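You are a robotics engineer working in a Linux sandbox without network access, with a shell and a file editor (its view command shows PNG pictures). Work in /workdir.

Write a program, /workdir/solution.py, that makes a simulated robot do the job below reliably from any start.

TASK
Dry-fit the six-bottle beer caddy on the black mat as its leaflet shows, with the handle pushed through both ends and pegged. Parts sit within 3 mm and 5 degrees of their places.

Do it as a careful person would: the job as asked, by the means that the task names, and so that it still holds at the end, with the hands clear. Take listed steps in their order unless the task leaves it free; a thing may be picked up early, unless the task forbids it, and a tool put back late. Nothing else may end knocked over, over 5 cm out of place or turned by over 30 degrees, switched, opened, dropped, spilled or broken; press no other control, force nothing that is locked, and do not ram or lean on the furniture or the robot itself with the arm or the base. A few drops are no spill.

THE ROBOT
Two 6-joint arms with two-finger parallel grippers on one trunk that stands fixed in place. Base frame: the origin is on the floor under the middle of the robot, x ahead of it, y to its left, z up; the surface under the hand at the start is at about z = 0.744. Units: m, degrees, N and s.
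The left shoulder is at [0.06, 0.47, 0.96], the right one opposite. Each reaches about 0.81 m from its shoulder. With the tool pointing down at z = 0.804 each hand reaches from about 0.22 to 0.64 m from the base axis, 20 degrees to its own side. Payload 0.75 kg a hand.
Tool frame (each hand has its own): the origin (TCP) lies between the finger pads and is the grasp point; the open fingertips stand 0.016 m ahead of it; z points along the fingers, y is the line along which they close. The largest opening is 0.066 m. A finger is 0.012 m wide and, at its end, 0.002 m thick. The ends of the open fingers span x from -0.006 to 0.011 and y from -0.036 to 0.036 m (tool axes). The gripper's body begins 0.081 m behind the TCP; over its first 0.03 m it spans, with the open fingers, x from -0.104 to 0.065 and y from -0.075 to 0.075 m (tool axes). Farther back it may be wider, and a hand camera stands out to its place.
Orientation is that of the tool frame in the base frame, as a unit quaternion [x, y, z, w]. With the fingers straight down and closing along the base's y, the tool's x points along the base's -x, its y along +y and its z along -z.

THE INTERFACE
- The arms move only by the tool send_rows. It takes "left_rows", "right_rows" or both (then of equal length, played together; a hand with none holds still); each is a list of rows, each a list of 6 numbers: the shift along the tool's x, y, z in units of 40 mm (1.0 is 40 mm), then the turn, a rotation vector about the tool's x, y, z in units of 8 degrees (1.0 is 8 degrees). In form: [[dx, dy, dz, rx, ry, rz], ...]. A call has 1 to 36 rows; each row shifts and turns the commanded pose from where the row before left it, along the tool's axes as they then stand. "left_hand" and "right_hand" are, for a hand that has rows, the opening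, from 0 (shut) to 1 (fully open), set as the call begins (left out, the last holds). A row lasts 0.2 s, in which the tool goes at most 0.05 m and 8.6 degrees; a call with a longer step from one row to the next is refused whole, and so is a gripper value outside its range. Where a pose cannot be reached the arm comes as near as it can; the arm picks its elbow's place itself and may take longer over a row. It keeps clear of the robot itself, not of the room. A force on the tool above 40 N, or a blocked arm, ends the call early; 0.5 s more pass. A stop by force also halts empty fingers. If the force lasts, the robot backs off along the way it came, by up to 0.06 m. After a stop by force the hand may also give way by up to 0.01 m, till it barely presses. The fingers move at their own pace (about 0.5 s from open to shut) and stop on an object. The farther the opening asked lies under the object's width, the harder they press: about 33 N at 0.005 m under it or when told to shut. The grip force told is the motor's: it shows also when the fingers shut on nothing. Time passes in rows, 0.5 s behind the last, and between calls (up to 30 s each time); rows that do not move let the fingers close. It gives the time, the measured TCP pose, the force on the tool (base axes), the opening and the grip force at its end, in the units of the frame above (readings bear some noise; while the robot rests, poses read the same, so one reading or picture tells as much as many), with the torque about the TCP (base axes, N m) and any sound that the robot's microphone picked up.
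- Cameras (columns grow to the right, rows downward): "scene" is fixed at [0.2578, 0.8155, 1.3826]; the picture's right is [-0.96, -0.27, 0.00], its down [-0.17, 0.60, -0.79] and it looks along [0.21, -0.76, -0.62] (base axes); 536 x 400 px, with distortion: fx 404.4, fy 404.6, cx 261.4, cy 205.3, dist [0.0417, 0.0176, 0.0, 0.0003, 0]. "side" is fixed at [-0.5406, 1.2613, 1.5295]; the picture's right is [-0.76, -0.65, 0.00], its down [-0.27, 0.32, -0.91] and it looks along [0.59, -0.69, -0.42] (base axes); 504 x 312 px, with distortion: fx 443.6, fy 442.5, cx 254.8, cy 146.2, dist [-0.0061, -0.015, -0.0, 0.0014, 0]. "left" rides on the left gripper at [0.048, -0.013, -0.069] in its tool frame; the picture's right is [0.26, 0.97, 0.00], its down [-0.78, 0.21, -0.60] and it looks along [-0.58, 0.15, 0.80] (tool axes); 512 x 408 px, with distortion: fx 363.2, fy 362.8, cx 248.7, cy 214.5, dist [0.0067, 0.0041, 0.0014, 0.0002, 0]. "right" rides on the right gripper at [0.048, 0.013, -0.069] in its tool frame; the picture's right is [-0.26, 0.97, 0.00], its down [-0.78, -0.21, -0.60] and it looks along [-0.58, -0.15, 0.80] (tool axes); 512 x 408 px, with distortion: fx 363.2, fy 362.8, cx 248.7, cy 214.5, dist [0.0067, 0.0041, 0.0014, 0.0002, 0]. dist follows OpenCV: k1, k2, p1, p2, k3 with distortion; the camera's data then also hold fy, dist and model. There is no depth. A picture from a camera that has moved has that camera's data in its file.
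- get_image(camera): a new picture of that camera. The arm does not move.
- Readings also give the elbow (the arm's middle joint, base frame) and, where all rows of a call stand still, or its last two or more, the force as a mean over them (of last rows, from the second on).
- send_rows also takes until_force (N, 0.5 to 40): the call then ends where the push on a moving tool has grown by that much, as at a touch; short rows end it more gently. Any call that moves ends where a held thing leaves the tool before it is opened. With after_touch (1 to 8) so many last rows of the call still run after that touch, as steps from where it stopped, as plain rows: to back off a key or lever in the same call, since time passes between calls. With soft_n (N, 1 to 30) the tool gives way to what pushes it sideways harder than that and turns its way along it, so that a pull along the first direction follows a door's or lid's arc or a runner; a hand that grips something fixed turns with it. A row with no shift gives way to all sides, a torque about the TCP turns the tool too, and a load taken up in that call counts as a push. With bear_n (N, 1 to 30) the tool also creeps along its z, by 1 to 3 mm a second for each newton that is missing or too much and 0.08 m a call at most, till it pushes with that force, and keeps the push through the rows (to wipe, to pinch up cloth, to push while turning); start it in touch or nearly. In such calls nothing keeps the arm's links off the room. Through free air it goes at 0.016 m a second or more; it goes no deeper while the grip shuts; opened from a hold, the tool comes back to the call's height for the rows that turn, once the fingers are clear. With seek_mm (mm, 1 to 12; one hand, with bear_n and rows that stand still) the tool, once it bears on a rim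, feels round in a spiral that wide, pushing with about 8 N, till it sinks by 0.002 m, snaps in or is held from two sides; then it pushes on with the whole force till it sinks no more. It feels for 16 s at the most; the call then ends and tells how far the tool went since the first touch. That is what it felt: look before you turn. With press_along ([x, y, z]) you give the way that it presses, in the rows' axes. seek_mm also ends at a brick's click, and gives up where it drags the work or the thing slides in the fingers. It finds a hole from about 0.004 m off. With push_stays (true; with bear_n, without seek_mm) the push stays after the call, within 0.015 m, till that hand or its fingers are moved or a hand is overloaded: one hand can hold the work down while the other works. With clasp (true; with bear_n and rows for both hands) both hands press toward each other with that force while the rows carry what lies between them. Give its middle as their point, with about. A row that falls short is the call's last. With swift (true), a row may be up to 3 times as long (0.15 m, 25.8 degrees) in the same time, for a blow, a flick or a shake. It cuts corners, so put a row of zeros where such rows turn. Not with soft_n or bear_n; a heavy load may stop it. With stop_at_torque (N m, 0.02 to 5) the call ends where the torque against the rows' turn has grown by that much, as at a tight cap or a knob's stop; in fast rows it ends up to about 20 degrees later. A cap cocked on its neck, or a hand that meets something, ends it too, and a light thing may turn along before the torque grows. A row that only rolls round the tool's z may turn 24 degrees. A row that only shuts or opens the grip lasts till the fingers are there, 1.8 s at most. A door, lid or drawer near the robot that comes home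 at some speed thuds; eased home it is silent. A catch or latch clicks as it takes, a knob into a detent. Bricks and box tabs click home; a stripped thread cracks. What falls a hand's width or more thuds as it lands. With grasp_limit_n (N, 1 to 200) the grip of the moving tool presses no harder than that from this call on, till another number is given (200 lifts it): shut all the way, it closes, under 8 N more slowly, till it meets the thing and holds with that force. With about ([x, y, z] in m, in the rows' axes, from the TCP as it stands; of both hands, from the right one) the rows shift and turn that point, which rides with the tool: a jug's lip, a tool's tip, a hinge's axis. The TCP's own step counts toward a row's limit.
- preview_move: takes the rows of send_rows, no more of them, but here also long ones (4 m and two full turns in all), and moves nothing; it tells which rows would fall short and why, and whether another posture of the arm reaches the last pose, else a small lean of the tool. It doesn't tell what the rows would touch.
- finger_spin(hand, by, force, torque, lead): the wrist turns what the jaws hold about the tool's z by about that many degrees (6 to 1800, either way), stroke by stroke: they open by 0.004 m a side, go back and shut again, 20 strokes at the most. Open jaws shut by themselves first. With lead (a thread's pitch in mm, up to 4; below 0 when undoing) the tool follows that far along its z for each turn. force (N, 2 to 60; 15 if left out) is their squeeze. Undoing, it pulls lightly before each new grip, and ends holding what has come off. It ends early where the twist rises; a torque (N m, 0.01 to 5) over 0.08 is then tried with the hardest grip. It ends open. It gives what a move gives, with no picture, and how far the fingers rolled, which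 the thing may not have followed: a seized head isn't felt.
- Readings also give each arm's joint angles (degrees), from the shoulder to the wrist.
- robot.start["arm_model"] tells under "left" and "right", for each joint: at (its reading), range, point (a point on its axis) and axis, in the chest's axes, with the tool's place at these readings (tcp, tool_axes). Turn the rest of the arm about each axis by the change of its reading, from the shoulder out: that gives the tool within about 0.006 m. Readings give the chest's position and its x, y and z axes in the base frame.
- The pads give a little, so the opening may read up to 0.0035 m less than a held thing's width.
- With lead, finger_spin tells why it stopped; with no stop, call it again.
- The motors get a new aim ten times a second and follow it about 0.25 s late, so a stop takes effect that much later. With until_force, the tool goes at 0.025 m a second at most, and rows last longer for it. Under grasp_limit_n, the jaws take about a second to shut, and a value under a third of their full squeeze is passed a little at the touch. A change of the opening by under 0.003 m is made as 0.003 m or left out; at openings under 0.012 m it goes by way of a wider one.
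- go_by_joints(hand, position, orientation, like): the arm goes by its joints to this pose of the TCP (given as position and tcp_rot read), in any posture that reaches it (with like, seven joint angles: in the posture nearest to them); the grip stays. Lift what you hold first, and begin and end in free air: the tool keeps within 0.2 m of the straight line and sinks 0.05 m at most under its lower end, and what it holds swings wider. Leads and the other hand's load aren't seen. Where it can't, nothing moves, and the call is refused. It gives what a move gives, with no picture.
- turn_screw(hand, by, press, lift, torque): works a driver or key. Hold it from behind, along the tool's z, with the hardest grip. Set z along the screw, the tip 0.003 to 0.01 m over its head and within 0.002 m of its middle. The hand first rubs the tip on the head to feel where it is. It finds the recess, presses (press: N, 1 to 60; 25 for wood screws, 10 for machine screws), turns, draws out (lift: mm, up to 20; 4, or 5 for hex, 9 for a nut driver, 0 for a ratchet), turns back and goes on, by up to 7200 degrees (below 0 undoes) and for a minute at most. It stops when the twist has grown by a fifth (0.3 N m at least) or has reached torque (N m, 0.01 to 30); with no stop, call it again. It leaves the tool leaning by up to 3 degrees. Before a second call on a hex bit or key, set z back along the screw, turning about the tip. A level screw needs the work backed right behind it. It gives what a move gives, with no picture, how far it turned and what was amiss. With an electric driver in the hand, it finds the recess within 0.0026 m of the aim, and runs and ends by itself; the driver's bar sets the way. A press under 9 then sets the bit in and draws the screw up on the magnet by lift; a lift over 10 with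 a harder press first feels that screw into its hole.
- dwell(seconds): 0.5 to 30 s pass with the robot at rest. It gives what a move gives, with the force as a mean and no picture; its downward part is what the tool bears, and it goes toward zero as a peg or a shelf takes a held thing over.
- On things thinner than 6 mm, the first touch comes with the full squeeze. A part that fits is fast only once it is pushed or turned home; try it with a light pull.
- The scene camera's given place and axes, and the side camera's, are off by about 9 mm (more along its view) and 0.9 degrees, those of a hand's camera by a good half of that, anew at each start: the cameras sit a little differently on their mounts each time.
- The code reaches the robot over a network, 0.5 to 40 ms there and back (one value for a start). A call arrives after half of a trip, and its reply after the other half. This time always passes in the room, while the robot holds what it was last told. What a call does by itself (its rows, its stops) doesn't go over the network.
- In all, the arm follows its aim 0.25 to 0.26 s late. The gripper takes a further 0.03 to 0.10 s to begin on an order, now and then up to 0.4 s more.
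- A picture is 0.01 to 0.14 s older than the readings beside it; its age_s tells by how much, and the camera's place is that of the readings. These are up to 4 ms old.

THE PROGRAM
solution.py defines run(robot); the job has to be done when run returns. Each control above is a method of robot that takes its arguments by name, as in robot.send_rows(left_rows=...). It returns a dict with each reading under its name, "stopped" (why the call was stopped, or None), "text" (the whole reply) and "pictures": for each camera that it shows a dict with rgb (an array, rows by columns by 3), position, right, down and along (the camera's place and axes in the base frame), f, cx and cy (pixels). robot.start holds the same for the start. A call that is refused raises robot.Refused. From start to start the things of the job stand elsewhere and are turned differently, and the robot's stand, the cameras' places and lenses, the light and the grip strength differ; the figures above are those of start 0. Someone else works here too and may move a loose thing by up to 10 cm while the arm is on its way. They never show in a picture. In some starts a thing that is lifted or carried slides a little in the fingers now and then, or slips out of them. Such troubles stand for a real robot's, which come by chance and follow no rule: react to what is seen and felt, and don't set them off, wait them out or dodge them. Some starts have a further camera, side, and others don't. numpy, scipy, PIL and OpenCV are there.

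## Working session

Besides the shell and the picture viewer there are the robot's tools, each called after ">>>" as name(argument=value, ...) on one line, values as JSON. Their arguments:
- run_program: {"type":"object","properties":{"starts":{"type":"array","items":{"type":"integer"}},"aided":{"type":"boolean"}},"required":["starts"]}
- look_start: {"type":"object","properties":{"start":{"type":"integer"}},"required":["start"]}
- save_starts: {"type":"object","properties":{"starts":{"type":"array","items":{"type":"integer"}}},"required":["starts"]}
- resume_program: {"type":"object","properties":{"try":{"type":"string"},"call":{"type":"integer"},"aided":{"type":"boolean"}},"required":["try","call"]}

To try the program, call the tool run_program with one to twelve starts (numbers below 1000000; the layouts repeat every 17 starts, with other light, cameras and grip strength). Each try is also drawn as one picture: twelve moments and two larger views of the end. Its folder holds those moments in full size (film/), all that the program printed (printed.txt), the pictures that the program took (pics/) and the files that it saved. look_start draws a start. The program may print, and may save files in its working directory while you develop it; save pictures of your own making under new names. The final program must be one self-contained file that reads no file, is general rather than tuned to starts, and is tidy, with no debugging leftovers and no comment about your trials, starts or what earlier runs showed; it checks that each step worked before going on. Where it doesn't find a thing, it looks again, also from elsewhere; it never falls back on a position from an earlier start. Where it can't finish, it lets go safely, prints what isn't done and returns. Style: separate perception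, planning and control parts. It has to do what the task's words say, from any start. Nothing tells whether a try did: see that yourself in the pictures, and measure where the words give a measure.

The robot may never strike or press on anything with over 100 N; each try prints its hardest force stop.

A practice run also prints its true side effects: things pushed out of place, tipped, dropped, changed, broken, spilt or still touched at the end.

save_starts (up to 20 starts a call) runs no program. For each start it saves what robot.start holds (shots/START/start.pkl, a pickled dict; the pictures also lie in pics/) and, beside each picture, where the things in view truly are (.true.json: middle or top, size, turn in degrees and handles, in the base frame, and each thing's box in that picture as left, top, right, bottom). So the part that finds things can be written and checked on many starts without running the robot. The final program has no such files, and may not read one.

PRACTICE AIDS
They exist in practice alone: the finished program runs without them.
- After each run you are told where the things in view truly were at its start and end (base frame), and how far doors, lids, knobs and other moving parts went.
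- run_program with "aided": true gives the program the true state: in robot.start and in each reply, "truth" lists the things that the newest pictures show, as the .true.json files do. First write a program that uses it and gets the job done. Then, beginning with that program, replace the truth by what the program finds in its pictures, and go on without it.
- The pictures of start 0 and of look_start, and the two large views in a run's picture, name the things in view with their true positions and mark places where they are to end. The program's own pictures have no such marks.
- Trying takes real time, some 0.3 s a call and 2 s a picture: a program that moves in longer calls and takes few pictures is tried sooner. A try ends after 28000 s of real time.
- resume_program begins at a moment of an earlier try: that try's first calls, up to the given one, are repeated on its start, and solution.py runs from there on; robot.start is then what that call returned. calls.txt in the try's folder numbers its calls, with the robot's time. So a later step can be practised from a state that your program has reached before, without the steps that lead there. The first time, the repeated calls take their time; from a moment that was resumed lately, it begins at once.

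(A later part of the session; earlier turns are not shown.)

```bash
cd /workdir && cat src/i_grip.py
```

```text
# ---------------------------------------------------------------- planning: grips and hand-overs

class Pinch:
    """Grips across one pair of a part's faces, as tool poses in the part's axes. Its twins give further ones."""

    def __init__(self, kind, axis, width, centres, cost=0.0):
        self.width, self.cost = width * MM, cost
        flips, angles = grid([0, np.pi], np.arange(0, 360, 7.5) * DEG)
        turns = np.roll(np.eye(3), axis - 1, 0) @ rz(flips) @ ry(angles)
        poses = frame(turns, np.array(centres)[:, None] * MM - turns @ PAD).reshape(-1, 4, 4)
        gripper = Linkage("left").hand(self.width + 2 * MM)
        palm = Linkage("left").palm.grown(8 * MM)
        self.poses = poses[Boxes.join([gripper, palm]).at(poses).clearance(kind.shape.boxes, MM) > 0]


def flat(xs, zs):
    return [(x, 0, z) for x in xs for z in zs]


def slat_pinches(kind):
    return [Pinch(kind, 1, 12, flat((0, 18, 55, 75, 97), (0,)) + flat((0, 18, 55, 75), (7,))),
            Pinch(kind, 1, 5.8, [(114, 0, 2), (125, 0, 9)], 0.3), Pinch(kind, 2, 26, flat((0, 50, 95), (0,)), 1)]


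PINCHES = {
    FLOOR: [Pinch(FLOOR, 0, 13.6, [(125.2, 0, -3)])],
    PANEL: [Pinch(PANEL, 1, 12, flat((0, 16, 32), (100, 130, 160)) + flat((55,), (60, 90))),
            Pinch(PANEL, 1, 12, flat((0, 14), (190,)), 0.2), Pinch(PANEL, 0, 55, flat((0,), (214,)), 2)],
    LONG: [Pinch(LONG, 1, 6, flat((0, 12, 23, 49, 62, 78, 95), (66, 50)))],
    SHORT: [Pinch(SHORT, 1, 6, flat((0, 20, 40, 57), (61, 48)))],
    PALE: slat_pinches(PALE), RED: slat_pinches(RED),
    RAIL: [Pinch(RAIL, 1, 32, flat((0, 40, 80, 105, 126.5), (0,))),
           Pinch(RAIL, 2, 11, [(x, y, 0) for x in (0, 50, 90, 125) for y in (0, 8)], 0.3)],
    HANDLE: [Pinch(HANDLE, 1, 18, flat((0, 35, 78, 108, 138), (0,))), Pinch(HANDLE, 2, 18, flat((0, 35, 78, 108, 140), (0,)))],
    PEG: [Pinch(PEG, 1, 15, flat((0,), (7, 13, 19))), Pinch(PEG, 1, 15, flat((0,), (3, 22)), 0.5),
          Pinch(PEG, 1, 8, flat((0,), (-13, -20)), 1.5), Pinch(PEG, 2, 51, flat((0, 2.5), (-0.5,)), 3)]}
SPARE = 8 * MM  # how much wider than the part the fingers open, at the least


class Hold:
    """One hand's grip on a part."""

    def __init__(self, hand, grip, width, cost=0.0, fitting=None):
        self.hand, self.grip, self.width, self.cost, self.fitting = hand, grip, width, cost, fitting
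        self.pose = None  # of the part when the hand takes it over from the other, or lays it down
        self.twin = None  # the turn of the part's axes that the fitting takes
        self.way = None  # the part's poses from where it is free to where the hand takes it


def width_across(kind, grip):
    """How wide the part is between the fingers of a grip."""
    pinches = PINCHES[kind]
    tips = (kind.twins @ grip @ frame(place=PAD))[:, None]
    apart = [np.min(norm((tips - pinch.poses @ frame(place=PAD))[..., :3, :] * [0, 0.05, 0, 1]).sum(-1)) for pinch in pinches]
    return pinches[int(np.argmin(apart))].width


def shortfall(value, enough):
    return np.where(value < 0, np.inf, np.clip(1 - value / enough, 0, 1) ** 2)


def strain(kind, poses, grips):
    """The cost of the twist that a part's weight puts on the fingers."""
    tools = poses @ grips
    lever = poses[..., :3, :3] @ kind.centre + poses[..., :3, 3] - tools[..., :3, 3] - tools[..., :3, :3] @ PAD
    torque = np.einsum("...ji,...j->...i", tools[..., :3, :3], np.cross(lever, -kind.weight * EZ))
    return np.sum((torque / [0.04, 0.08, 0.08]) ** 2, -1)


def unsteadiness(q):
    """The straighter the elbow, the less truly the arm follows small steps."""
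    return 1 / np.sin(np.maximum(q[..., 2] - 11 * DEG, 5 * DEG) / 2)


class Planner:
    """Chooses how a part gets from where it is into its place."""

    BACK = np.array([12, 30, 55, 85]) * MM
    WAYS = np.array([ry(angle * DEG) @ -EZ for angle in (0, 30, -30, 60, -60)])

    HAND_OVER, RELAY, DESPERATE = 3.0, 10.0, 18.0  # costs
    GRACE = 1.0 * MM  # by how much the boxes may overlap for a grip that is already taken

    def __init__(self, world, part):
        self.world, self.part, self.kind, self.fittings = world, part, part.kind, []
        self.rng = np.random.default_rng()
        self.expected = 0.0

    @property
    def begun(self):
        return any(fitting.begun for fitting in self.fittings)

    def space(self, hand, width, others=()):
        return Space(self.world, hand, width + SPARE, ignored=[self.part], others=list(others))

    @staticmethod
    def rate(space, tools, grace=0.0, care=0.0):
        """The cost of rows of tool poses that follow each other."""
        q, clear = space.reach(tools, 12 * MM)
        return (4 * shortfall(clear + grace, 12 * MM) + 3 * shortfall(space.linkage.leeway(q).min(-1), 12 * DEG)
                + care * unsteadiness(q).mean(-1))

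    def exits(self, space, tools, grips, grace=0.0):
        """For each tool pose the best straight way of the open fingers off the part, and its cost."""
        steps = frame(place=self.WAYS[:, None] * self.BACK[:, None])
        lines = tools[:, None, None] @ steps
        costs = self.rate(space, np.concatenate([np.broadcast_to(tools[:, None, None], lines[:, :, :1].shape), lines], 2), grace)
        free = space.gripper.at(grips[:, None] @ steps[:, -1]).clearance(self.kind.shape.boxes, 25 * MM)
        costs = 0.5 * costs + 2 * shortfall(free, 25 * MM) + 0.3 * (1 + self.WAYS[:, 2])
        best = np.argmin(costs, 1)
        return lines[np.arange(len(best)), best], costs[np.arange(len(best)), best]

    def options(self, hand, poses, fitting=None):
        """The cost of each twin of each grip, for a part that goes through the poses to where it rests."""
        out = []
        for pinch in PINCHES[self.kind]:
            space, grips = self.space(hand, pinch.width), self.kind.twins[:, None] @ pinch.poses
            costs = pinch.cost + strain(self.kind, poses[-1], grips) + (fitting.charge(grips) if fitting else 0)
            costs[space.linkage.leeway(space.linkage.joints(poses[-1] @ grips)) < 0] = np.inf
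            good = np.isfinite(costs)
            costs[good] += np.where(space.reach((poses[-1] @ grips[good])[:, None], MM)[1] > 0, 0, np.inf)
            good = np.isfinite(costs)
            costs[good] += self.rate(space, poses @ grips[good][:, None], care=fitting.care if fitting else 0)
            good = np.isfinite(costs) & (costs <= costs.min(0) + 0.3)
            costs[good] += self.exits(space, poses[-1] @ grips[good], grips[good])[1]
            out.append(np.where(good, costs, np.inf))
        return np.hstack(out)

    def lift(self):
        """The part's poses from where it is free of its neighbours down to where it rests."""
        poses = moved(self.part.pose, np.arange(0.025, 0.3, 0.015)[:, None] * EZ)
        others = Boxes.join([body.boxes for body in self.world.present() if body is not self.part])
        free = self.kind.shape.boxes.at(poses).clearance(others, 15 * MM) >= 15 * MM
        return np.array([*poses[np.argmax(free)::-2], self.part.pose])

    def holds(self, hand, costs, fitting=None):
        """The grips that have a finite cost, each with its best twin, by their number."""
        pinches = [(pinch, pose) for pinch in PINCHES[self.kind] for pose in pinch.poses]
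        twins = np.argmin(costs, 0)
        return {k: Hold(hand, self.kind.twins[twin] @ pinches[k][1], pinches[k][0].width, costs[twin, k], fitting)
                for k, twin in enumerate(twins) if np.isfinite(costs[twin, k])}

    def best_holds(self, hand, ways):
        """For each grip, the hold in the best of some ways, each of which is the part's poses and a fitting or None."""
        found = {}
        for poses, fitting in ways:
            for k, hold in self.holds(hand, self.options(hand, poses, fitting), fitting).items():
                if k not in found or hold.cost < found[k].cost:
                    found[k], hold.way = hold, poses
        return found

    def first_holds(self, hand):
        """The holds that can take the part up, or back out of a fitting in which it has stuck."""
        begun = [(fitting.way_to(self.part.pose @ twin), inv(twin)) for fitting in self.fittings for twin in self.kind.twins[:4]]
        ways = [poses @ back for (poses, distance), back in begun if distance < 1]
        return self.best_holds(hand, [(poses, None) for poses in ways or [self.lift()]])

    def last_holds(self, hand):
        return self.best_holds(hand, [(fitting.outline(), fitting) for fitting in self.fittings])

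    def present_cost(self, fittings, twins, grace):
        """The least cost of fitting the part as it is held, and the fitting and the twin of the part that have it."""
        hand, grips = self.part.parent, twins @ inv(self.part.value)
        space, best = self.space(hand, width_across(self.kind, grips[0])), (np.inf, None, None)
        for fitting in fittings:
            poses = fitting.outline()
            costs = (fitting.charge(grips) + strain(self.kind, poses[-1], grips) + self.exits(space, poses[-1] @ grips, grips, grace)[1]
                     + self.rate(space, poses @ grips[:, None], grace, fitting.care))
            best = min(best, (costs.min(), fitting, twins[np.argmin(costs)]), key=lambda each: each[0])
        return best

    def present_hold(self, twins):
        grip = inv(self.part.value)
        hold = Hold(self.part.parent, grip, width_across(self.kind, grip))
        hold.cost, hold.fitting, hold.twin = self.present_cost(self.fittings, twins, self.GRACE)
        return hold

    def few(self, holds, count, scatter=1.5):
        """Some good holds, of differing sorts."""
        return sorted(holds, key=lambda hold: hold.cost + self.rng.exponential(scatter))[:count]

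    def pairs(self, givers, takers, rounds=20):
        """Pairs of holds that leave each other room, with their cost, the cheapest first."""
        found = []
        for scatter in 1.5 + 0.4 * np.arange(rounds):
            some = self.few(givers, 10, scatter)
            if len(found) >= 20 or not some:
                break
            hands = [giver.hand.linkage.closing(giver.width, SPARE).at(giver.grip) for giver in some]
            held = Boxes(np.array([each.poses for each in hands]), hands[0].halves)
            for taker in self.few(takers, 14, scatter):
                grips = self.kind.twins[self.rng.permutation(len(self.kind.twins))[:6]] @ taker.grip
                room = taker.hand.linkage.closing(taker.width, 2 * SPARE).at(grips[:, None]).clearance(held, 30 * MM)
                costs = taker.cost + 3 * shortfall(room - 4.5 * MM, 25 * MM)
                found += [(some[k].cost + costs[n, k], some[k], Hold(taker.hand, grips[n], taker.width, taker.cost, taker.fitting))
                          for n, k in np.argwhere(np.isfinite(costs))]
        return sorted(found, key=lambda pair: pair[0])

    def meeting(self, giver, taker):
        """The cost and the part's pose for handing it from one hold to the other."""
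        count = 1500
        turns = np.vstack([rz(self.rng.uniform(-np.pi, np.pi, count)) @ rx(self.rng.normal(0, 0.1, count)),
                           Rotation.random(count, self.rng).as_matrix()])
        middle = (giver.grip[:3, 3] + taker.grip[:3, 3]) / 2
        places = self.rng.uniform([0.3, -0.1, 0.93], [0.48, 0.1, 1.15], (len(turns), 3))
        poses = frame(turns, places - turns @ middle)
        ready = taker.grip @ shift(z=-self.BACK[-1])
        qs = [hold.hand.linkage.joints(poses @ grip) for hold, grip in ((giver, giver.grip), (taker, taker.grip), (taker, ready))]
        costs = (2 * shortfall(np.min([giver.hand.linkage.leeway(q) for q in qs], 0) - 4 * DEG, 25 * DEG)
                 + 0.5 * (strain(self.kind, poses, giver.grip) + strain(self.kind, poses, taker.grip))
                 + 0.05 * np.sum((qs[0] - giver.hand.q) ** 2, 1) + 0.05 * np.sum(qs[1][:, 3:] ** 2, 1))
        for k in np.argsort(costs)[:8]:
            if np.isfinite(costs[k]):
                arms = [Space.arm_of(hold.hand, q[k], hold.width + SPARE, 0) for hold, q in zip((giver, taker), qs)]
                loaded = Space(self.world, giver.hand, load=(self.part, inv(giver.grip)), others=[taker.hand.linkage.links(qs[1][k])])
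                taking = self.space(taker.hand, taker.width, [giver.hand.linkage.links(qs[0][k])])
                if min(loaded.clearance(qs[0][k], 0.04), taking.clearance(qs[1][k], 0.04)) >= 0.04:
                    ways = [self.exits(self.space(hold.hand, hold.width, [arm]), (poses[k] @ hold.grip)[None], hold.grip[None])[1][0]
                            for hold, arm in zip((giver, taker), arms[::-1])]
                    if np.isfinite(sum(ways)):
                        return costs[k] + sum(ways) / 2, poses[k]
        return np.inf, None

    def hand_over(self, pairs, tries=12):
        """The cheapest of the first pairs that can meet: its cost and its two holds."""
        best = (np.inf, [])
        for number, (cost, giver, taker) in enumerate(pairs[:8 * tries]):
            if cost + self.HAND_OVER > best[0] or (number >= tries and best[1]):
                break
            more, taker.pose = self.meeting(giver, taker)
            best = min(best, (cost + more + self.HAND_OVER, [giver, taker]), key=lambda plan: plan[0])
        return best

    def plans_in_place(self):
        """For a part that is already in a joint: its present hold, or else those of the idle hands."""
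        self.part.relabel(misfit(self.world, self.part, self.fittings[0].place)[1])
        if isinstance(self.part.parent, Hand):
            holds = [self.present_hold(np.eye(4)[None])]
        else:
            holds = [hold for hand in self.world.idle() for hold in self.last_holds(hand).values()]
        return [(hold.cost, [hold]) for hold in holds]

    def plans_afresh(self):
        hands = self.world.hands.values()
        if isinstance(self.part.parent, Hand):
            present = self.present_hold(self.kind.twins)
            plans = [(present.cost, [present])]
            if present.cost < self.expected + 3:
                return plans
            firsts = {hand: {-1: Hold(hand, present.grip, present.width)} if hand is present.hand else {} for hand in hands}
        else:
            firsts, plans = {hand: self.first_holds(hand) for hand in hands}, []
        lasts = {hand: self.last_holds(hand) for hand in hands}
        for hand in hands:
            plans += [(first.cost + lasts[hand][k].cost, [first]) for k, first in firsts[hand].items() if k in lasts[hand]]
        for hand in hands:
            other = self.world.other(hand)
            least = sum(min((hold.cost for hold in holds.values()), default=np.inf) for holds in (firsts[hand], lasts[other]))
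            if least + self.HAND_OVER < min((cost for cost, _ in plans), default=np.inf):
                plans.append(self.hand_over(self.pairs(firsts[hand].values(), lasts[other].values())))
        if not any(np.isfinite(cost) for cost, _ in plans):
            plans = [self.by_way_of(self.world.other(hand), firsts[hand], lasts[hand]) for hand in hands]
        if self.kind is PEG and min(cost for cost, _ in plans) > self.DESPERATE:
            plans += self.by_way_of_bench([hold for each in firsts.values() for hold in each.values()], lasts)
        self.expected = min((hold.cost for each in lasts.values() for hold in each.values()), default=0)
        return plans

    def plan(self, fittings):
        """The holds through which the part passes; the last one fits it. If it is held, the first is the present one."""
        self.fittings = fittings
        plans = self.plans_in_place() if self.begun else self.plans_afresh()
        cost, holds = min(plans, key=lambda plan: plan[0], default=(np.inf, []))
        if not np.isfinite(cost):
            raise NoWay(f"no way was found to bring the {self.kind.name} into its place")
        return holds

    def resting_place(self, hold):
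        """The cost and the pose for setting the part down: rather flat, clear of everything else, where both hands reach."""
        shape, count = self.kind.shape, 12000
        sides = np.array([rx(k * 90 * DEG) for k in range(4)] + [ry(90 * DEG), ry(-90 * DEG)])
        sides = frame(self.rng.choice((sides[:, None] @ self.kind.twins[:, :3, :3]).reshape(-1, 3, 3), count))
        low, high = (bound[..., 2] for bound in shape.boxes.at(sides).bounds())
        drops, middle = self.rng.choice([1, 5, 13, 23], count) * MM, local(self.world.bench.pose, np.array([0.38, 0, 0]))[:2]
        places = np.c_[np.clip(self.rng.normal(middle, (0.08, 0.2), (count, 2)), (-0.25, -0.4), (0.1, 0.5)), drops - low.min(1)]
        poses = self.world.bench.pose @ frame(rz(self.rng.integers(8, size=count) * 45 * DEG), places) @ sides
        space = Space(self.world, hold.hand, hold.width + SPARE, (self.part, inv(hold.grip)))
        lines = np.array([moved(poses, up * EZ) for up in (0.06, 0.03, 0)]).swapaxes(0, 1) @ hold.grip
        hemmed = shape.boxes.grown(0.02).at(moved(poses, 0.02 * EZ)).clearance(space.obstacles, 0)
        floating = shape.boxes.at(poses).clearance(space.obstacles, 0.025)
        costs = drops + 5 * floating + high.max(1) - low.min(1) - hemmed + 0.1 * norm(places[:, :2] - middle)
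        costs[space.reach(lines, MM)[1] <= 0] = np.inf
        return costs.min(), poses[np.argmin(costs)]

    def by_way_of(self, helper, firsts, lasts):
        """A plan in which one hand changes its grip while the helper holds the part."""
        costs = np.hstack([pinch.cost + strain(self.kind, np.eye(4), pinch.poses) for pinch in PINCHES[self.kind]])
        middles = self.few(self.holds(helper, costs[None]).values(), 60)
        onward = [(middle, self.hand_over(self.pairs([middle], lasts.values(), 1), 1)[0]) for middle in middles[:30] if lasts]
        takers = [Hold(helper, middle.grip, middle.width, cost) for middle, cost in onward if np.isfinite(cost)]
        return self.hand_over(self.pairs(firsts.values(), takers))

    def by_way_of_bench(self, firsts, lasts):
        """Plans in which the part is laid down where a hand can take it as the fitting needs."""
        plans = []
        for hold in map(copy, (self.few(firsts, 12) * 12)[:12]):
            cost, hold.pose = self.resting_place(hold)
            way = moved(hold.pose, np.outer([0.04, 0], EZ))
            onward = [again.cost + lasts[hand][k].cost for hand in lasts if lasts[hand] and np.isfinite(cost)
                      for k, again in self.holds(hand, self.options(hand, way)).items() if k in lasts[hand]]
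            plans.append((hold.cost + 100 * cost + self.RELAY + min(onward, default=np.inf), [hold]))
        return plans
```

```bash
cd /workdir && cat src/k_drive.py src/l_crew.py src/bc_kit.py
```

```text
# ---------------------------------------------------------------- control: moving the soft arms

class Lead:
    """How far each joint's command has to run ahead of the joint, learnt as the arm moves.

    Its terms: friction against the joint's way, sag under the arm's weight and under the load, a bias, and a local rest."""

    LOCAL = np.array([0.05, 0.15, 0.15, 0.12, 0.12, 0.1]) * DEG
    NOISE = np.array([0.06, 0.12, 0.15, 0.08, 0.15, 0.08]) * DEG

    def __init__(self, linkage):
        self.linkage = linkage
        self.value = np.array([[0.15, 0, 0, 0], [0.81, -0.1, -0.25, -0.27], [0.4, -0.05, -0.3, -0.09],
                               [0.13, -0.69, -1.5, 0], [0.12, -0.25, -1, -0.1], [0.1, 0, -1.5, 0]]) * DEG
        doubt = np.array([[0.07, 0, 0, 0.08], [0.2, 0.04, 0.15, 0.2], [0.15, 0.06, 0.2, 0.2],
                          [0.07, 0.3, 1, 0.15], [0.07, 0.25, 0.7, 0.15], [0.07, 0, 1, 0.15]]) * DEG
        self.value = np.c_[self.value, np.zeros(6)]
        self.cov = np.array([np.diag(np.square(row)) for row in np.c_[doubt, self.LOCAL]])
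        self.way, self.q = np.zeros(6), np.zeros(6)
        self.load = (0.0, np.zeros(3))  # its weight, and its centre in the tool's axes

    def kept(self, q):
        return np.exp(-norm(q - self.q) / 0.7)

    def terms(self, q, way):
        centre = apply(self.linkage.tool(q), self.load[1])
        load = -self.load[0] * np.r_[EZ, np.cross(centre, EZ)] @ self.linkage.screws(q)
        return np.c_[way, self.linkage.loads(q), load, np.ones(6), np.full(6, self.kept(q))]

    def at(self, q, way):
        return np.sum(self.terms(q, way) * self.value, 1)

    def learn(self, q, way, lead, joints):
        kept, self.q = self.kept(q), q
        self.value[:, -1] *= kept
        self.cov[:, -1] *= kept
        self.cov[:, :, -1] *= kept
        self.cov[:, -1, -1] += (1 - kept ** 2) * self.LOCAL ** 2
        for j, terms in zip(np.flatnonzero(joints), self.terms(q, way)[joints]):
            gain = self.cov[j] @ terms / (terms @ self.cov[j] @ terms + self.NOISE[j] ** 2)
            self.value[j] += gain * np.clip(lead[j] - terms @ self.value[j], -0.7 * DEG, 0.7 * DEG)
            self.cov[j] -= np.outer(gain, terms @ self.cov[j])

    def insist(self, lags):
        """Joints that have stuck get more lead."""
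        self.value[:, -1] += np.clip(0.7 * lags, -0.3 * DEG, 0.3 * DEG)


class Drive:
    """Moves one arm so that its tool truly gets to where it is sent."""

    def __init__(self, robot, world, hand):
        self.robot, self.world, self.hand, self.linkage = robot, world, hand, hand.linkage
        self.lead = Lead(hand.linkage)
        self.aim = self.linkage.tool(hand.parent.read)
        self.shut = False
        self.drift = np.inf  # how many calls ago the commanded pose was set outright

    def sync(self):
        """Sets the commanded pose outright, since rows only tell changes to it."""
        read = self.hand.parent.read
        if np.isinf(self.drift):
            self.lead.way = np.zeros(6)
            self.aim = self.linkage.tool(read + self.lead.at(read, self.lead.way))
        with suppress(self.robot.Refused):
            reply = self.robot.go_by_joints(hand=self.hand.name, position=self.aim[:3, 3].tolist(),
                                            orientation=Rotation.from_matrix(self.aim[:3, :3]).as_quat().tolist(),
                                            like=np.insert(read / DEG, 2, 0).tolist())
            self.world.follow(reply)
            self.drift = np.inf if reply["stopped"] else 0

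    def send(self, aims, opening=None, **options):
        """Plays rows through commanded poses."""
        rows = []
        for aim in aims:
            step = gap(self.aim, aim)
            count = int(max(norm(step[:3]) / 0.049, norm(step[3:]) / (8.5 * DEG))) + 1
            for k in range(count):
                pose = blend(self.aim, aim, 1 / (count - k))
                rows.append((gap(self.aim, pose) / spread(40, 8)).tolist())
                self.aim = pose
        if opening is not None:
            self.shut = opening == 0
            options[self.hand.name + "_hand"] = float(np.clip(opening / FULL_OPEN, 0, 1))
        for first in range(0, len(rows), 36):
            reply = self.robot.send_rows(**{self.hand.name + "_rows": rows[first:first + 36]}, **options)
            self.world.follow(reply)
            self.drift += 1
            if reply["stopped"]:
                self.drift = np.inf
                self.sync()
            for hand in self.world.hands.values():
                part = self.world.held(hand)
                if part and hand.opening < EMPTY:
                    self.world.lose(part)
                    raise Trouble(f"the {part.kind.name} slipped out of the {hand.name} hand")
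            if reply["stopped"]:
                raise Trouble(f"the {self.hand.name} arm was stopped: {reply['stopped']}")

    def play(self, path, opening=None, free=True):
        """Leads the joints through true angles, one set for each row."""
        part = self.world.held(self.hand)
        self.lead.load = (part.kind.weight, apply(part.value, part.kind.centre)) if part and part.kind is not FLOOR else (0.0, np.zeros(3))
        begin = last = self.hand.parent.read
        command, way, aims = self.linkage.joints(self.aim), self.lead.way, []
        travelled = np.zeros(6)
        for q in path:
            read = self.hand.reading_for(q)
            moving = np.abs(read - last) > np.where(np.sign(read - last) == way, 0.02, 0.06) * DEG
            turned = moving & (np.sign(read - last) != way)
            travelled = np.where(turned, 0, travelled) + np.abs(read - last) * moving
            way, last = np.where(moving, np.sign(read - last), way), np.where(moving, read, last)
            command = np.where(moving, read + self.lead.at(read, way), command)
            aims.append(self.linkage.tool(command))
        self.lead.way = way
        self.send(aims, opening)
        read = self.hand.parent.read
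        if free and np.isfinite(self.drift):
            asked, stuck = travelled > 0.04 * DEG, np.abs(read - begin) < 0.04 * DEG
            self.lead.learn(read, way, command - read, asked & ~stuck)
            self.lead.insist(np.where(asked & stuck, last - read, 0))

    def travel(self, space, corners, opening=None):
        """Goes through free air along a route."""
        if np.isinf(self.drift) or (self.drift > (30 if space.load else 5) and space.clearance(self.hand.q) >= 0.6 * space.SAFE):
            self.sync()
        self.play(space.paced(corners), opening)

    def glide(self, poses, pace=8 * MM, opening=None, free=True):
        """Goes in straight lines through tool poses, by so much in each row."""
        line, last = [], self.hand.pose
        for pose in poses:
            step = gap(last, pose)
            count = int(max(norm(step[:3]), norm(step[3:]) * 0.2) / pace) + 1
            line += [blend(last, pose, (k + 1) / count) for k in range(count)]
            last = pose
        self.play(self.linkage.joints(np.array(line + line[-1:])), opening, free)

    def settle(self, pose, at, tolerance, tries=4):
        """Trims the tool to a pose, within a tolerance at the pose 'at'. Shoulder and elbow turn back only if they must."""
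        for left in range(tries, -1, -1):
            miss = gap(np.eye(4), inv(at) @ pose @ inv(self.hand.pose) @ at) / tolerance
            if norm((miss * tolerance)[:3]) > (14 if left else 9) * MM:
                self.drift = np.inf
                raise Trouble(f"the {self.hand.name} hand is not where it was sent")
            if np.abs(miss).max() < 1 or not left:
                return
            rows = adjoint(inv(at)) @ self.linkage.screws(self.hand.q) / tolerance[:, None]
            choices = []
            for stiff in ((), (1,), (2,), (1, 2)):
                ease = np.where(np.isin(np.arange(6), stiff), 1e-4, 0.7) * DEG
                step = np.linalg.solve(rows.T @ rows + np.diag(ease ** -2), rows.T @ miss)
                back = (step * self.lead.way < -0.01 * DEG)[1:3]
                choices.append((np.abs(rows @ step - miss).max() + 0.6 * back.sum(), step))
            self.play([self.linkage.joints(self.hand.pose) + min(choices, key=lambda choice: choice[0])[1]] * 2)

    def grip(self, opening):
        self.send([self.aim], opening)

    def clasp(self, squeeze):
        self.send([self.aim], 0, grasp_limit_n=squeeze)
        if squeeze < FULL_SQUEEZE:  # the fingers shut more slowly
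            self.send([self.aim] * 5)


# ---------------------------------------------------------------- control: both arms and the cameras

class Crew:
    """Takes pictures and moves the arms, keeping each out of the other's way."""

    RESTS = np.array([20, -22, 108, 0, 80, 20]) * DEG

    def __init__(self, robot, world):
        self.robot, self.world = robot, world
        self.drives = {hand: Drive(robot, world, hand) for hand in world.hands.values()}

    def look(self, name, recent=None):
        sighting = Sighting(self.world, name, Picture(self.robot.get_image(camera=name)["pictures"][name]))
        sighting.absorb()
        if name in HANDS:
            sighting.review(recent)
        return sighting

    def space(self, hand, opening=None, others=None):
        part = self.world.held(hand)
        return Space(self.world, hand, opening, part and (part, part.value), others=others)

    def sweep(self, hand, tools, opening=None):
        """The room that an arm and its load take in some tool poses."""
        part = self.world.held(hand)
        return ([Space.arm_of(hand, q, opening) for q in hand.linkage.joints(tools)]
                + ([part.shape.boxes.at(tool @ part.value).grown(8 * MM) for tool in tools] if part else []))

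    def rest(self, hand):
        if norm(hand.q - self.RESTS) > 0.1:
            space = self.space(hand)
            self.drives[hand].travel(space, space.route(hand.q, self.RESTS))

    def go(self, hand, q, opening=None, further=()):
        """Brings an arm to joint angles. The other, if it is idle, first makes room for that and for further tool poses."""
        other = self.world.other(hand)
        room = self.sweep(hand, np.array([hand.linkage.tool(q), *further]), opening)
        if not self.world.held(other) and Space.arm_of(other).clearance(Boxes.join(room), 0.02) < 0.01:
            self.rest(other)
        space = self.space(hand, opening and max(opening, hand.opening))
        try:
            corners = space.route(hand.q, q, patience=150)
        except NoWay:
            if not self.world.held(other):
                self.rest(other)
            space = self.space(hand, opening and max(opening, hand.opening))
            corners = space.route(hand.q, q)
        self.drives[hand].travel(space, corners, opening)

    def watching_opening(self, watcher):
        return watcher.opening if self.world.held(watcher) else FULL_OPEN

    def post(self, watcher, question, others=(), used=()):
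        """The posture from which an arm answers a question best, clear of further boxes."""
        opening, watcher.opening = watcher.opening, self.watching_opening(watcher)
        try:
            space = self.space(watcher, others=[Space.arm_of(self.world.other(watcher)), *others])
            return Lookout(self.world, watcher, used).best(space, question)[0]
        finally:
            watcher.opening = opening

    def stand(self, watcher, q):
        if norm(watcher.q - q) > DEG or watcher.opening < self.watching_opening(watcher) - 5 * MM:
            self.go(watcher, q, None if self.world.held(watcher) else FULL_OPEN)

    def inspect(self, part, used=()):
        """Looks closely, with an idle hand, at where a part is thought to be."""
        at = part.pose @ frame(place=part.shape.middle)
        for watcher in sorted(self.world.idle(), key=lambda hand: norm(hand.linkage.shoulder - at[:3, 3])):
            with suppress(NoWay):
                with doubting(self.world, part):
                    q = self.post(watcher, Question(self.world, part, (part.parent, at, spread(1, np.inf))), used=used)
                self.stand(watcher, q)
                return self.look(watcher.name, part)
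        raise NoWay(f"the {part.kind.name} cannot be looked at")


class Search:
    """Makes sure that the loose parts are where they are thought to be, and finds those that are not."""

    def __init__(self, crew, sightings=()):
        self.crew, self.world, self.sightings = crew, crew.world, list(sightings)

    def check(self, part):
        used = []
        while not part.lost and abs(part.sureness) < 1 and len(used) < 3:
            part.trust = np.maximum(part.trust, 0)
            self.sightings.append(self.crew.inspect(part, used))
            used.append(self.world.cameras[self.sightings[-1].name].pose[:3, 3])
        if part.trust[0] < 1 or part.sureness < 0:
            self.world.lose(part)
        else:
            part.trust = np.maximum(part.trust, 1)

    def sweep(self, unseen):
        views = [(*Lookout(self.world, hand).widest(self.crew.space(hand, FULL_OPEN), unseen), hand) for hand in self.world.idle()]
        _, q, hand = max(views, key=lambda view: view[0])
        self.crew.stand(hand, q)
        return self.crew.look(hand.name)

    def confirm(self, part, pose, trust):
        """Supposes that a lost part is at a pose, and tells whether close looks bear that out."""
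        part.reset(pose, spread(1.5, 3 if part.kind is PEG else 1))
        part.lost, part.trust[:] = False, (trust, 0)
        try:
            self.check(part)
        except NoWay:
            self.world.lose(part)
        if self.world.overlap(part) > 5 * MM + self.world.slack(part):
            self.world.lose(part)
        return not part.lost

    def hunt(self, part):
        """Follows the best guess until two cameras from different sides bear it out. Tells whether the part is found."""
        if all(sighting.name in HANDS for sighting in self.sightings):
            self.sightings += [self.crew.look(name) for name in self.world.cameras if name not in HANDS]
        near, small = part.pose[:3, 3], part.kind is PEG
        unseen, struck, refuted, used, best = Unseen(self.world, near), 0, [], [], (0, 0, None)
        for _ in range(14):
            for sighting in self.sightings[struck:]:
                unseen.strike(sighting)
            finder, struck = Finder(self.world, self.sightings, refuted, None if small else near), len(self.sightings)
            pose, score = finder.best(part)
            witnesses, deniers = finder.witnesses(part, pose)
            sights = unit(np.reshape(witnesses, (-1, 3)) - pose[:3, 3])
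            if norm(pose[:3, 3] - part.pose[:3, 3]) > 0.03:
                used = []
            if deniers < 2 and np.min(sights @ sights.T, initial=1) < np.cos(15 * DEG):
                if self.confirm(part, pose, small):
                    return True
            elif deniers < 2 and score > 20 and len(used) < 3:
                best = max(best, (len(witnesses), score, pose), key=lambda guess: guess[:2])
                part.reset(pose, spread(3, 3))
                with suppress(NoWay):
                    self.sightings.append(self.crew.inspect(part, used + witnesses))
                    used.append(self.world.cameras[self.sightings[-1].name].pose[:3, 3])
                    continue
            refuted += [pose[:3, 3]] if score > 20 else []
            self.sightings.append(self.sweep(unseen))
        return best[0] > 0 and self.confirm(part, best[2], small)

    def seek(self, part):
        """A part that has slipped has most likely fallen back to where it was taken from."""
        last, rest, part.rest = part.pose, part.rest, None
        if rest is None or not self.confirm(part, self.world.bench.pose @ rest, 0):
            part.reset(last, spread(3, 3))
            if not self.hunt(part):
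                part.reset(last, spread(3, 3))
        part.sought = part.lost

    def run(self, parts):
        self.world.searching = True
        try:
            for part in parts:
                self.check(part)
            for part in sorted(parts, key=lambda each: -each.shape.radius):
                if part.lost:
                    self.seek(part)
        finally:
            self.world.searching = False


# ---------------------------------------------------------------- the kit and its bench

QUARTER = rz(90 * DEG)
TURNS_Z = [np.eye(4), frame(rz(np.pi))]
TURNS_XZ = TURNS_Z + [frame(rx(np.pi)), frame(ry(np.pi))]
MORTISE, CROSSING, SLOT, POST, BORE = 112, 35.85, 76.1, 84.5, 127.2  # mm from the floor's middle


class Kind:
    """One sort of part: its solid, the turns that leave it unchanged, and its places in the floor's axes."""

    def __init__(self, name, shape, twins, places, red=False):
        self.name, self.shape, self.twins, self.places, self.red = name, shape, np.array(twins), places, red
        volumes = np.prod(2 * shape.boxes.halves, 1)
        self.weight, self.centre = 9.81 * 560 * volumes.sum(), volumes @ shape.boxes.poses[:, :3, 3] / volumes.sum()


def placed(turn, x, y, z):
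    return frame(turn, np.array([x, y, z]) * MM)


def floor_kind():
    inner, outer = MORTISE - 6.4, MORTISE + 6.4
    mortises = [oblong(s * inner, s * outer, -40.5, 40.5) for s in (1, -1)]
    with_groove = mirrored([(inner, -3.4), (inner, -40.5), (outer, -40.5), (outer, 40.5), (inner, 40.5), (inner, 3.4)])
    outline = oblong(-132, 132, -95, 95)
    shape = Shape([Prism("xyz", outline, -18, -6, mortises), Prism("xyz", outline, -6, 0, [with_groove])],
                  boxes=Boxes.spanning((-inner, inner, -40.5, 40.5, -18, 0), (-132, 132, 40.5, 95, -18, 0), (-132, 132, -95, -40.5, -18, 0),
                                       (outer, 132, -40.5, 40.5, -18, 0), (-132, -outer, -40.5, 40.5, -18, 0)))
    return Kind("floor", shape, TURNS_Z, [])


def panel_kind():
    half = [(38, -16), (40, -14), (40, 0), (95, 0), (95, 90), (89.4, 90), (89.4, 103), (87.4, 105), (81.6, 105),
            (79.6, 103), (79.6, 12), (72.6, 12), (72.6, 88.5), (71.1, 90), (63.7, 90), (63.7, 106), (27.8, 206.8),
            (27.3, 222.5), (21.2, 235), (8, 240)]
    side = Boxes.join([Boxes.spanning((79.6, 89.4, -6, 6, 90, 105)),
                       Boxes.spanning((-30, 0, -6, 6, 0, 107)).at(placed(ry(-np.arctan2(35.9, 100.8)), 63.7, 0, 106))])
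    boxes = Boxes.join([Boxes.spanning((-40, 40, -6, 6, -16, 0), (-95, 95, -6, 6, 0, 90), (-63.7, 63.7, -6, 6, 90, 106),
                                       (-27.8, 27.8, -6, 6, 106, 240)), *[side.at(turn) for turn in TURNS_Z]])
    shape = Shape([Prism("xzy", mirrored(half), -6, 6, [oblong(-9.7, 9.7, 207.1, 226.6)])], boxes=boxes)
    return Kind("end panel", shape, TURNS_Z, [placed(QUARTER, s * MORTISE, 0, 0) for s in (1, -1)])


def long_divider_kind():
    outer, inner = CROSSING + 3.45, CROSSING - 3.45
    half = [(102, 0), (105, 3), (105, 76), (outer + 2, 76), (outer, 74), (outer, 41), (inner, 41), (inner, 74),
            (inner - 2, 76)]
    return Kind("long divider", Shape([Prism("xzy", mirrored(half), -3, 3)]), TURNS_Z, [placed(np.eye(3), 0, 0, -6)])


def short_divider_kind():
    half = [(3.5, 35.5), (3.5, 2), (5.5, 0), (67.5, 0), (67.5, 70)]
    return Kind("short divider", Shape([Prism("xzy", mirrored(half), -3, 3)]), TURNS_Z,
                [placed(QUARTER, s * CROSSING, 0, 0) for s in (1, -1)])


def slat_kind(name, heights, red):
    shape = Shape([Prism("xyz", mirrored([(105.2, -6), (105.2, -2.9), (124, -2.9), (124, 2.9), (105.2, 2.9), (105.2, 6)]), -13, 13)],
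                  boxes=Boxes.spanning((-105.2, 105.2, -6, 6, -13, 13), (-124, 124, -2.9, 2.9, -13, 13)))
    return Kind(name, shape, TURNS_XZ, [placed(np.eye(3), 0, s * SLOT, z) for z in heights for s in (1, -1)], red)


def rail_kind():
    holes = [oblong(s * MORTISE - 6.7, s * MORTISE + 6.7, -5.6, 5.6) for s in (1, -1)]
    return Kind("top rail", Shape([Prism("xyz", oblong(-130, 130, -16, 16), -5.5, 5.5, holes)]), TURNS_XZ,
                [placed(np.eye(3), 0, s * POST, 95.5) for s in (1, -1)])


def handle_kind():
    section = mirrored([(8.3, -9), (9, -8.3), (9, 8.3), (8.3, 9)])
    rims = [ring_mark(s * BORE, 0, z, 4.5) for s in (1, -1) for z in (9, -9)]
    return Kind("handle", Shape([Prism("yzx", section, -147.3, 147.3)], rims, rounded=True), TURNS_XZ,
                [placed(np.eye(3), 0, 0, 216.1)])


def peg_kind():
    shape = Shape([Prism("xyz", circle(0, 0, 7.5), 0, 25), Prism("xyz", circle(0, 0, 4), -26, 0)])
    return Kind("peg", shape, [frame(rz(k * 15 * DEG)) for k in range(24)],
                [placed(np.eye(3), s * BORE, 0, 225.1) for s in (1, -1)], red=True)


FLOOR, PANEL, LONG, SHORT = floor_kind(), panel_kind(), long_divider_kind(), short_divider_kind()
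PALE, RED = slat_kind("pale slat", (25, 77), False), slat_kind("red slat", (51,), True)
RAIL, HANDLE, PEG = rail_kind(), handle_kind(), peg_kind()
SLIDING = (HANDLE, PEG)  # the parts that can still shift lengthwise when they are fitted
PEEPHOLE = Boxes.spanning((-10, 10, -0.1, 0.1, 207, 227))  # what shows through a panel's hole is too dark to be told
CADDY = Boxes.spanning((-135, 135, -100, 100, 0, 250))  # the room that it takes above its floor

# The bench's axes: the origin on the table under the mat's middle, x away from the robot, y to the left.
TABLE_HEIGHT = 0.74
MAT = Shape([block(-108.5, 108.5, -154.5, 154.5, 0, 2)])
ON_MAT = placed(QUARTER.T, 0, 0, 20)
NOTCHES = 187.2 + 42.1 * np.arange(6)


def racks():
    """The plates and racks that are screwed to the bench."""
    walls = np.r_[171, np.c_[NOTCHES - 6.6, NOTCHES + 6.6].ravel(), 413]
    comb = [(171, 4), *[(y, z) for a, b in walls.reshape(-1, 2) for y, z in ((a, 10), (a, 19.5), (b, 19.5), (b, 10))][1:-1],
            (413, 4)]
    spans = [(-223.5, -203.4), (-63.2, -43.2)]
    teeth = Boxes.spanning(*[(*span, a, b, 4, 19.5) for span in spans for a, b in walls.reshape(-1, 2)])
    slats = [block(-266.5, 68, 165, 416, 0, 4), block(20.3, 56.3, 190.1, 295.3, 4, 32.2)]
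    rails = [block(-273, -119, -140, 140, 0, 4), *[block(-271, -122, s * 75, s * 85, 4, 12) for s in (1, -1)]]
    boards = [block(-266.5, 68, -416, -165, 0, 4),
              *[block(-101, 9, a, b, 4, 21.6) for a, b in ((-201.3, -183), (-261.3, -208.7), (-323, -268.7), (-386.8, -336.6), (-413, -400.2))],
              *[block(-217 + t * 3.7, -217 + t * 15.3, -290.5 + s * 59.5, -290.5 + s * 80, 4, 28) for s in (1, -1) for t in (1, -1)]]
    holes = [ring_mark(38.3, y, 32.2, 4.9) for y in (215.1, 270.2)]
    return [Shape(slats + [Prism("yzx", comb, *span) for span in spans], holes, boxes=Boxes.join([teeth, Shape(slats).boxes])),
            Shape(rails), Shape(boards)]


RACKS = racks()
# Each part in its rack, with its play there along and across (mm) and in turn (degrees).
RACKED = [(FLOOR, ON_MAT, (6, 6, 2.5)), *[(PANEL, placed(np.eye(3), -47, y, 22), (2, 0.7, 0.3)) for y in (-330.3, -393.8)],
          (LONG, placed(QUARTER, -217, -290.7, 8), (5, 0.5, 0.3)),
          *[(SHORT, placed(np.eye(3), -47, y, 6), (4, 0.7, 0.3)) for y in (-205.3, -265.3)],
          *[(RED if k < 2 else PALE, placed(np.eye(3), -133, y, 23), (7, 0.6, 0.3)) for k, y in enumerate(NOTCHES)],
          *[(RAIL, placed(QUARTER, x, 0, 17.5), (6, 5, 2.5)) for x in (-140, -202)],
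          (HANDLE, placed(QUARTER, -260, -10, 21), (15, 6, 2.5))]
# The table, the wall, the leaflet and the neighbours' things, none of which may be touched.
TABLE = Boxes.spanning((-310, 500, -1500, 1500, -60, 0))
TABLE_TOP = Shape([block(-307, 330, -1500, 439, -40, 0), block(-400, 330, 444.3, 1500, -40, 0)], boxes=TABLE)
STRAYS = Boxes.spanning((-310, 330, -432, 600, 0, 65))  # where a part may lie while it is not known where
SURROUNDINGS = Boxes.join([
    Boxes.spanning((330, 500, -1500, 1500, 0, 1200), (-310, 330, -1100, -432, 0, 45), (-310, 330, 600, 1500, 0, 140),
                   (130, 330, -1100, -470, 0, 260)),
    Boxes.spanning((0, 120, -50, 400, 0, 295)).at(placed(ry(28 * DEG), 128, 0, 0))])
```

```bash
cd /workdir && cat dev/k.sh dev/lg.sh dev/t_att.py; W=190 dev/k.sh 033_start103 232 400 | head -150
```

```text
#!/bin/bash
# k.sh run [from] [to] : key lines of the log
W=${W:-150} /workdir/dev/lg.sh $1 $2 $3 | grep -v "TEXT ..stops so far[^,]*, the hardest at [0-9]* N.. None\|glide TROUBLE\|send TROUBLE" | grep "TROUBLE\| fit \|remainder\|adopt\|take [a-z]\|seek\|CHECK\|TEXT\|regain.*True\|END" | sed "s/remainder ->/rem/; s/fitting /f/; s/ of [0-9.]* astray/ a/; s/^ *\([0-9]*\) *[0-9]* */\1 /"
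#!/bin/bash
# lg.sh run [from] [to] : condensed log
f=$(ls -d /workdir/runs/$1*/ | head -1)log.txt
awk -v a=${2:-0} -v b=${3:-99999} '$1>=a && $1<=b' $f | sed 's/ lead \[[^]]*\]//; s/np.True_/T/; s/np.False_/F/; s/array//g; s/  */ /g' | cut -c1-${W:-190}
import sys,re,collections
# attempts (line_ups) and calls per step
for run in sys.argv[1:]:
    out=[];n=0;last=None;f=0
    for l in open('/workdir/runs/%s/log.txt'%run):
        w=l.split()
        if len(w)>2 and w[2]=='CHECKPOINT':
            if last: out.append('%s:%d(%d)'%(last[0],f,int(w[0])-last[1]))
            last=(w[4][:5],int(w[0]));f=0
        if 'stroke -> False' in l: f+=1
    out.append('%s:%d(%d)'%(last[0],f,int(w[0])-last[1]))
    print(run,' '.join(out))
232 fit -> (([ 0.6, -0.8, -0.1, 0.1, 0.1, 0. ]), 'floor', ([ 1.2, -1.2, 0.5, 0.3, 0.1, -3.8]))
232 adopt -> ('short_divider1', T, ([ 0.6, -0.8, -0.1, 0.1, 0.1, 0. ]))
232 CHECKPOINT 7 pale slat 232
232 take pale_slat0 left c[-125. 0. -9.] tilt 7 head -76 q[ 2. 63. 42. 7. 74. 91.] cost 2.6
241 take pale_slat0 right c[125. 0. 9.] tilt 43 head 88 q[41. 7. 64. 31. 79. -0.] cost 12.8
251 fit pale_slat0 f4.5 right c[124. 0. 11.] tilt 68 head 86 q[14. 60. 52. 75. 66. 74.] cost 11.9
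261 rem 7.0 a 0.5 off [-0.1 -0. 6.9 0.8 -0. 0.1]
266 rem 10.2 a 4.8 off [-3.6 -1.5 8.8 0.6 0.7 0.8]
275 rem 7.3 a 1.8 off [ 0.7 0.8 5.1 0.9 -1.1 0.5]
290 rem 7.3 a 1.4 off [ 0.8 -0.5 6.8 0.5 -0.2 0.3]
292 fit TROUBLE the pale slat does not go in
293 fit pale_slat0 f4.5 right c[124. 0. 12.] tilt 72 head 87 q[13. 63. 51. 79. 68. 71.] cost 12.5
303 rem 10.9 a 5.6 off [-4.2 -2.2 9. 0.4 0.9 0.7]
310 rem 10.7 a 5.7 off [-4.3 -2.1 9.4 0.3 0.7 0.8]
315 rem 7.1 a 1.3 off [-0.8 0.3 6. 1. -0.6 0.4]
324 rem 11.3 a 6.8 off [-5.4 -2.7 9.9 0.3 0.8 0.7]
326 fit TROUBLE the pale slat does not go in
327 fit pale_slat0 f4.5 right c[124. 0. 11.] tilt 73 head 86 q[14. 62. 53. 82. 67. 69.] cost 12.1
339 rem 8.0 a 3.1 off [-2.2 -2.1 7.3 0.6 0.4 0. ]
346 rem 6.5 a 1.6 off [-0. -1.5 5.1 0.1 -0.7 -0.1]
354 rem 6.7 a 1.5 off [-0.7 -0.3 5.5 0.6 -0.6 0.4]
363 rem 6.7 a 1.9 off [-0.8 -1. 5.3 0.9 -0.7 0.3]
365 fit TROUBLE the pale slat does not go in
366 fit pale_slat0 f4.5 right c[124. 0. 11.] tilt 79 head 86 q[13. 65. 52. 87. 70. 66.] cost 12.9
368 regain -> ('end_panel1', True)
368 regain -> ('floor0', True)
376 rem 12.5 a 6.4 off [-5. -1.7 11. 0.6 0.8 1.1]
381 rem 11.2 a 4.3 off [-2.5 -3.6 6.9 0.3 2.1 0.1]
397 rem 13.8 a 7.4 off [-5.7 -2.7 12. 1.1 1. 1. ]
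```

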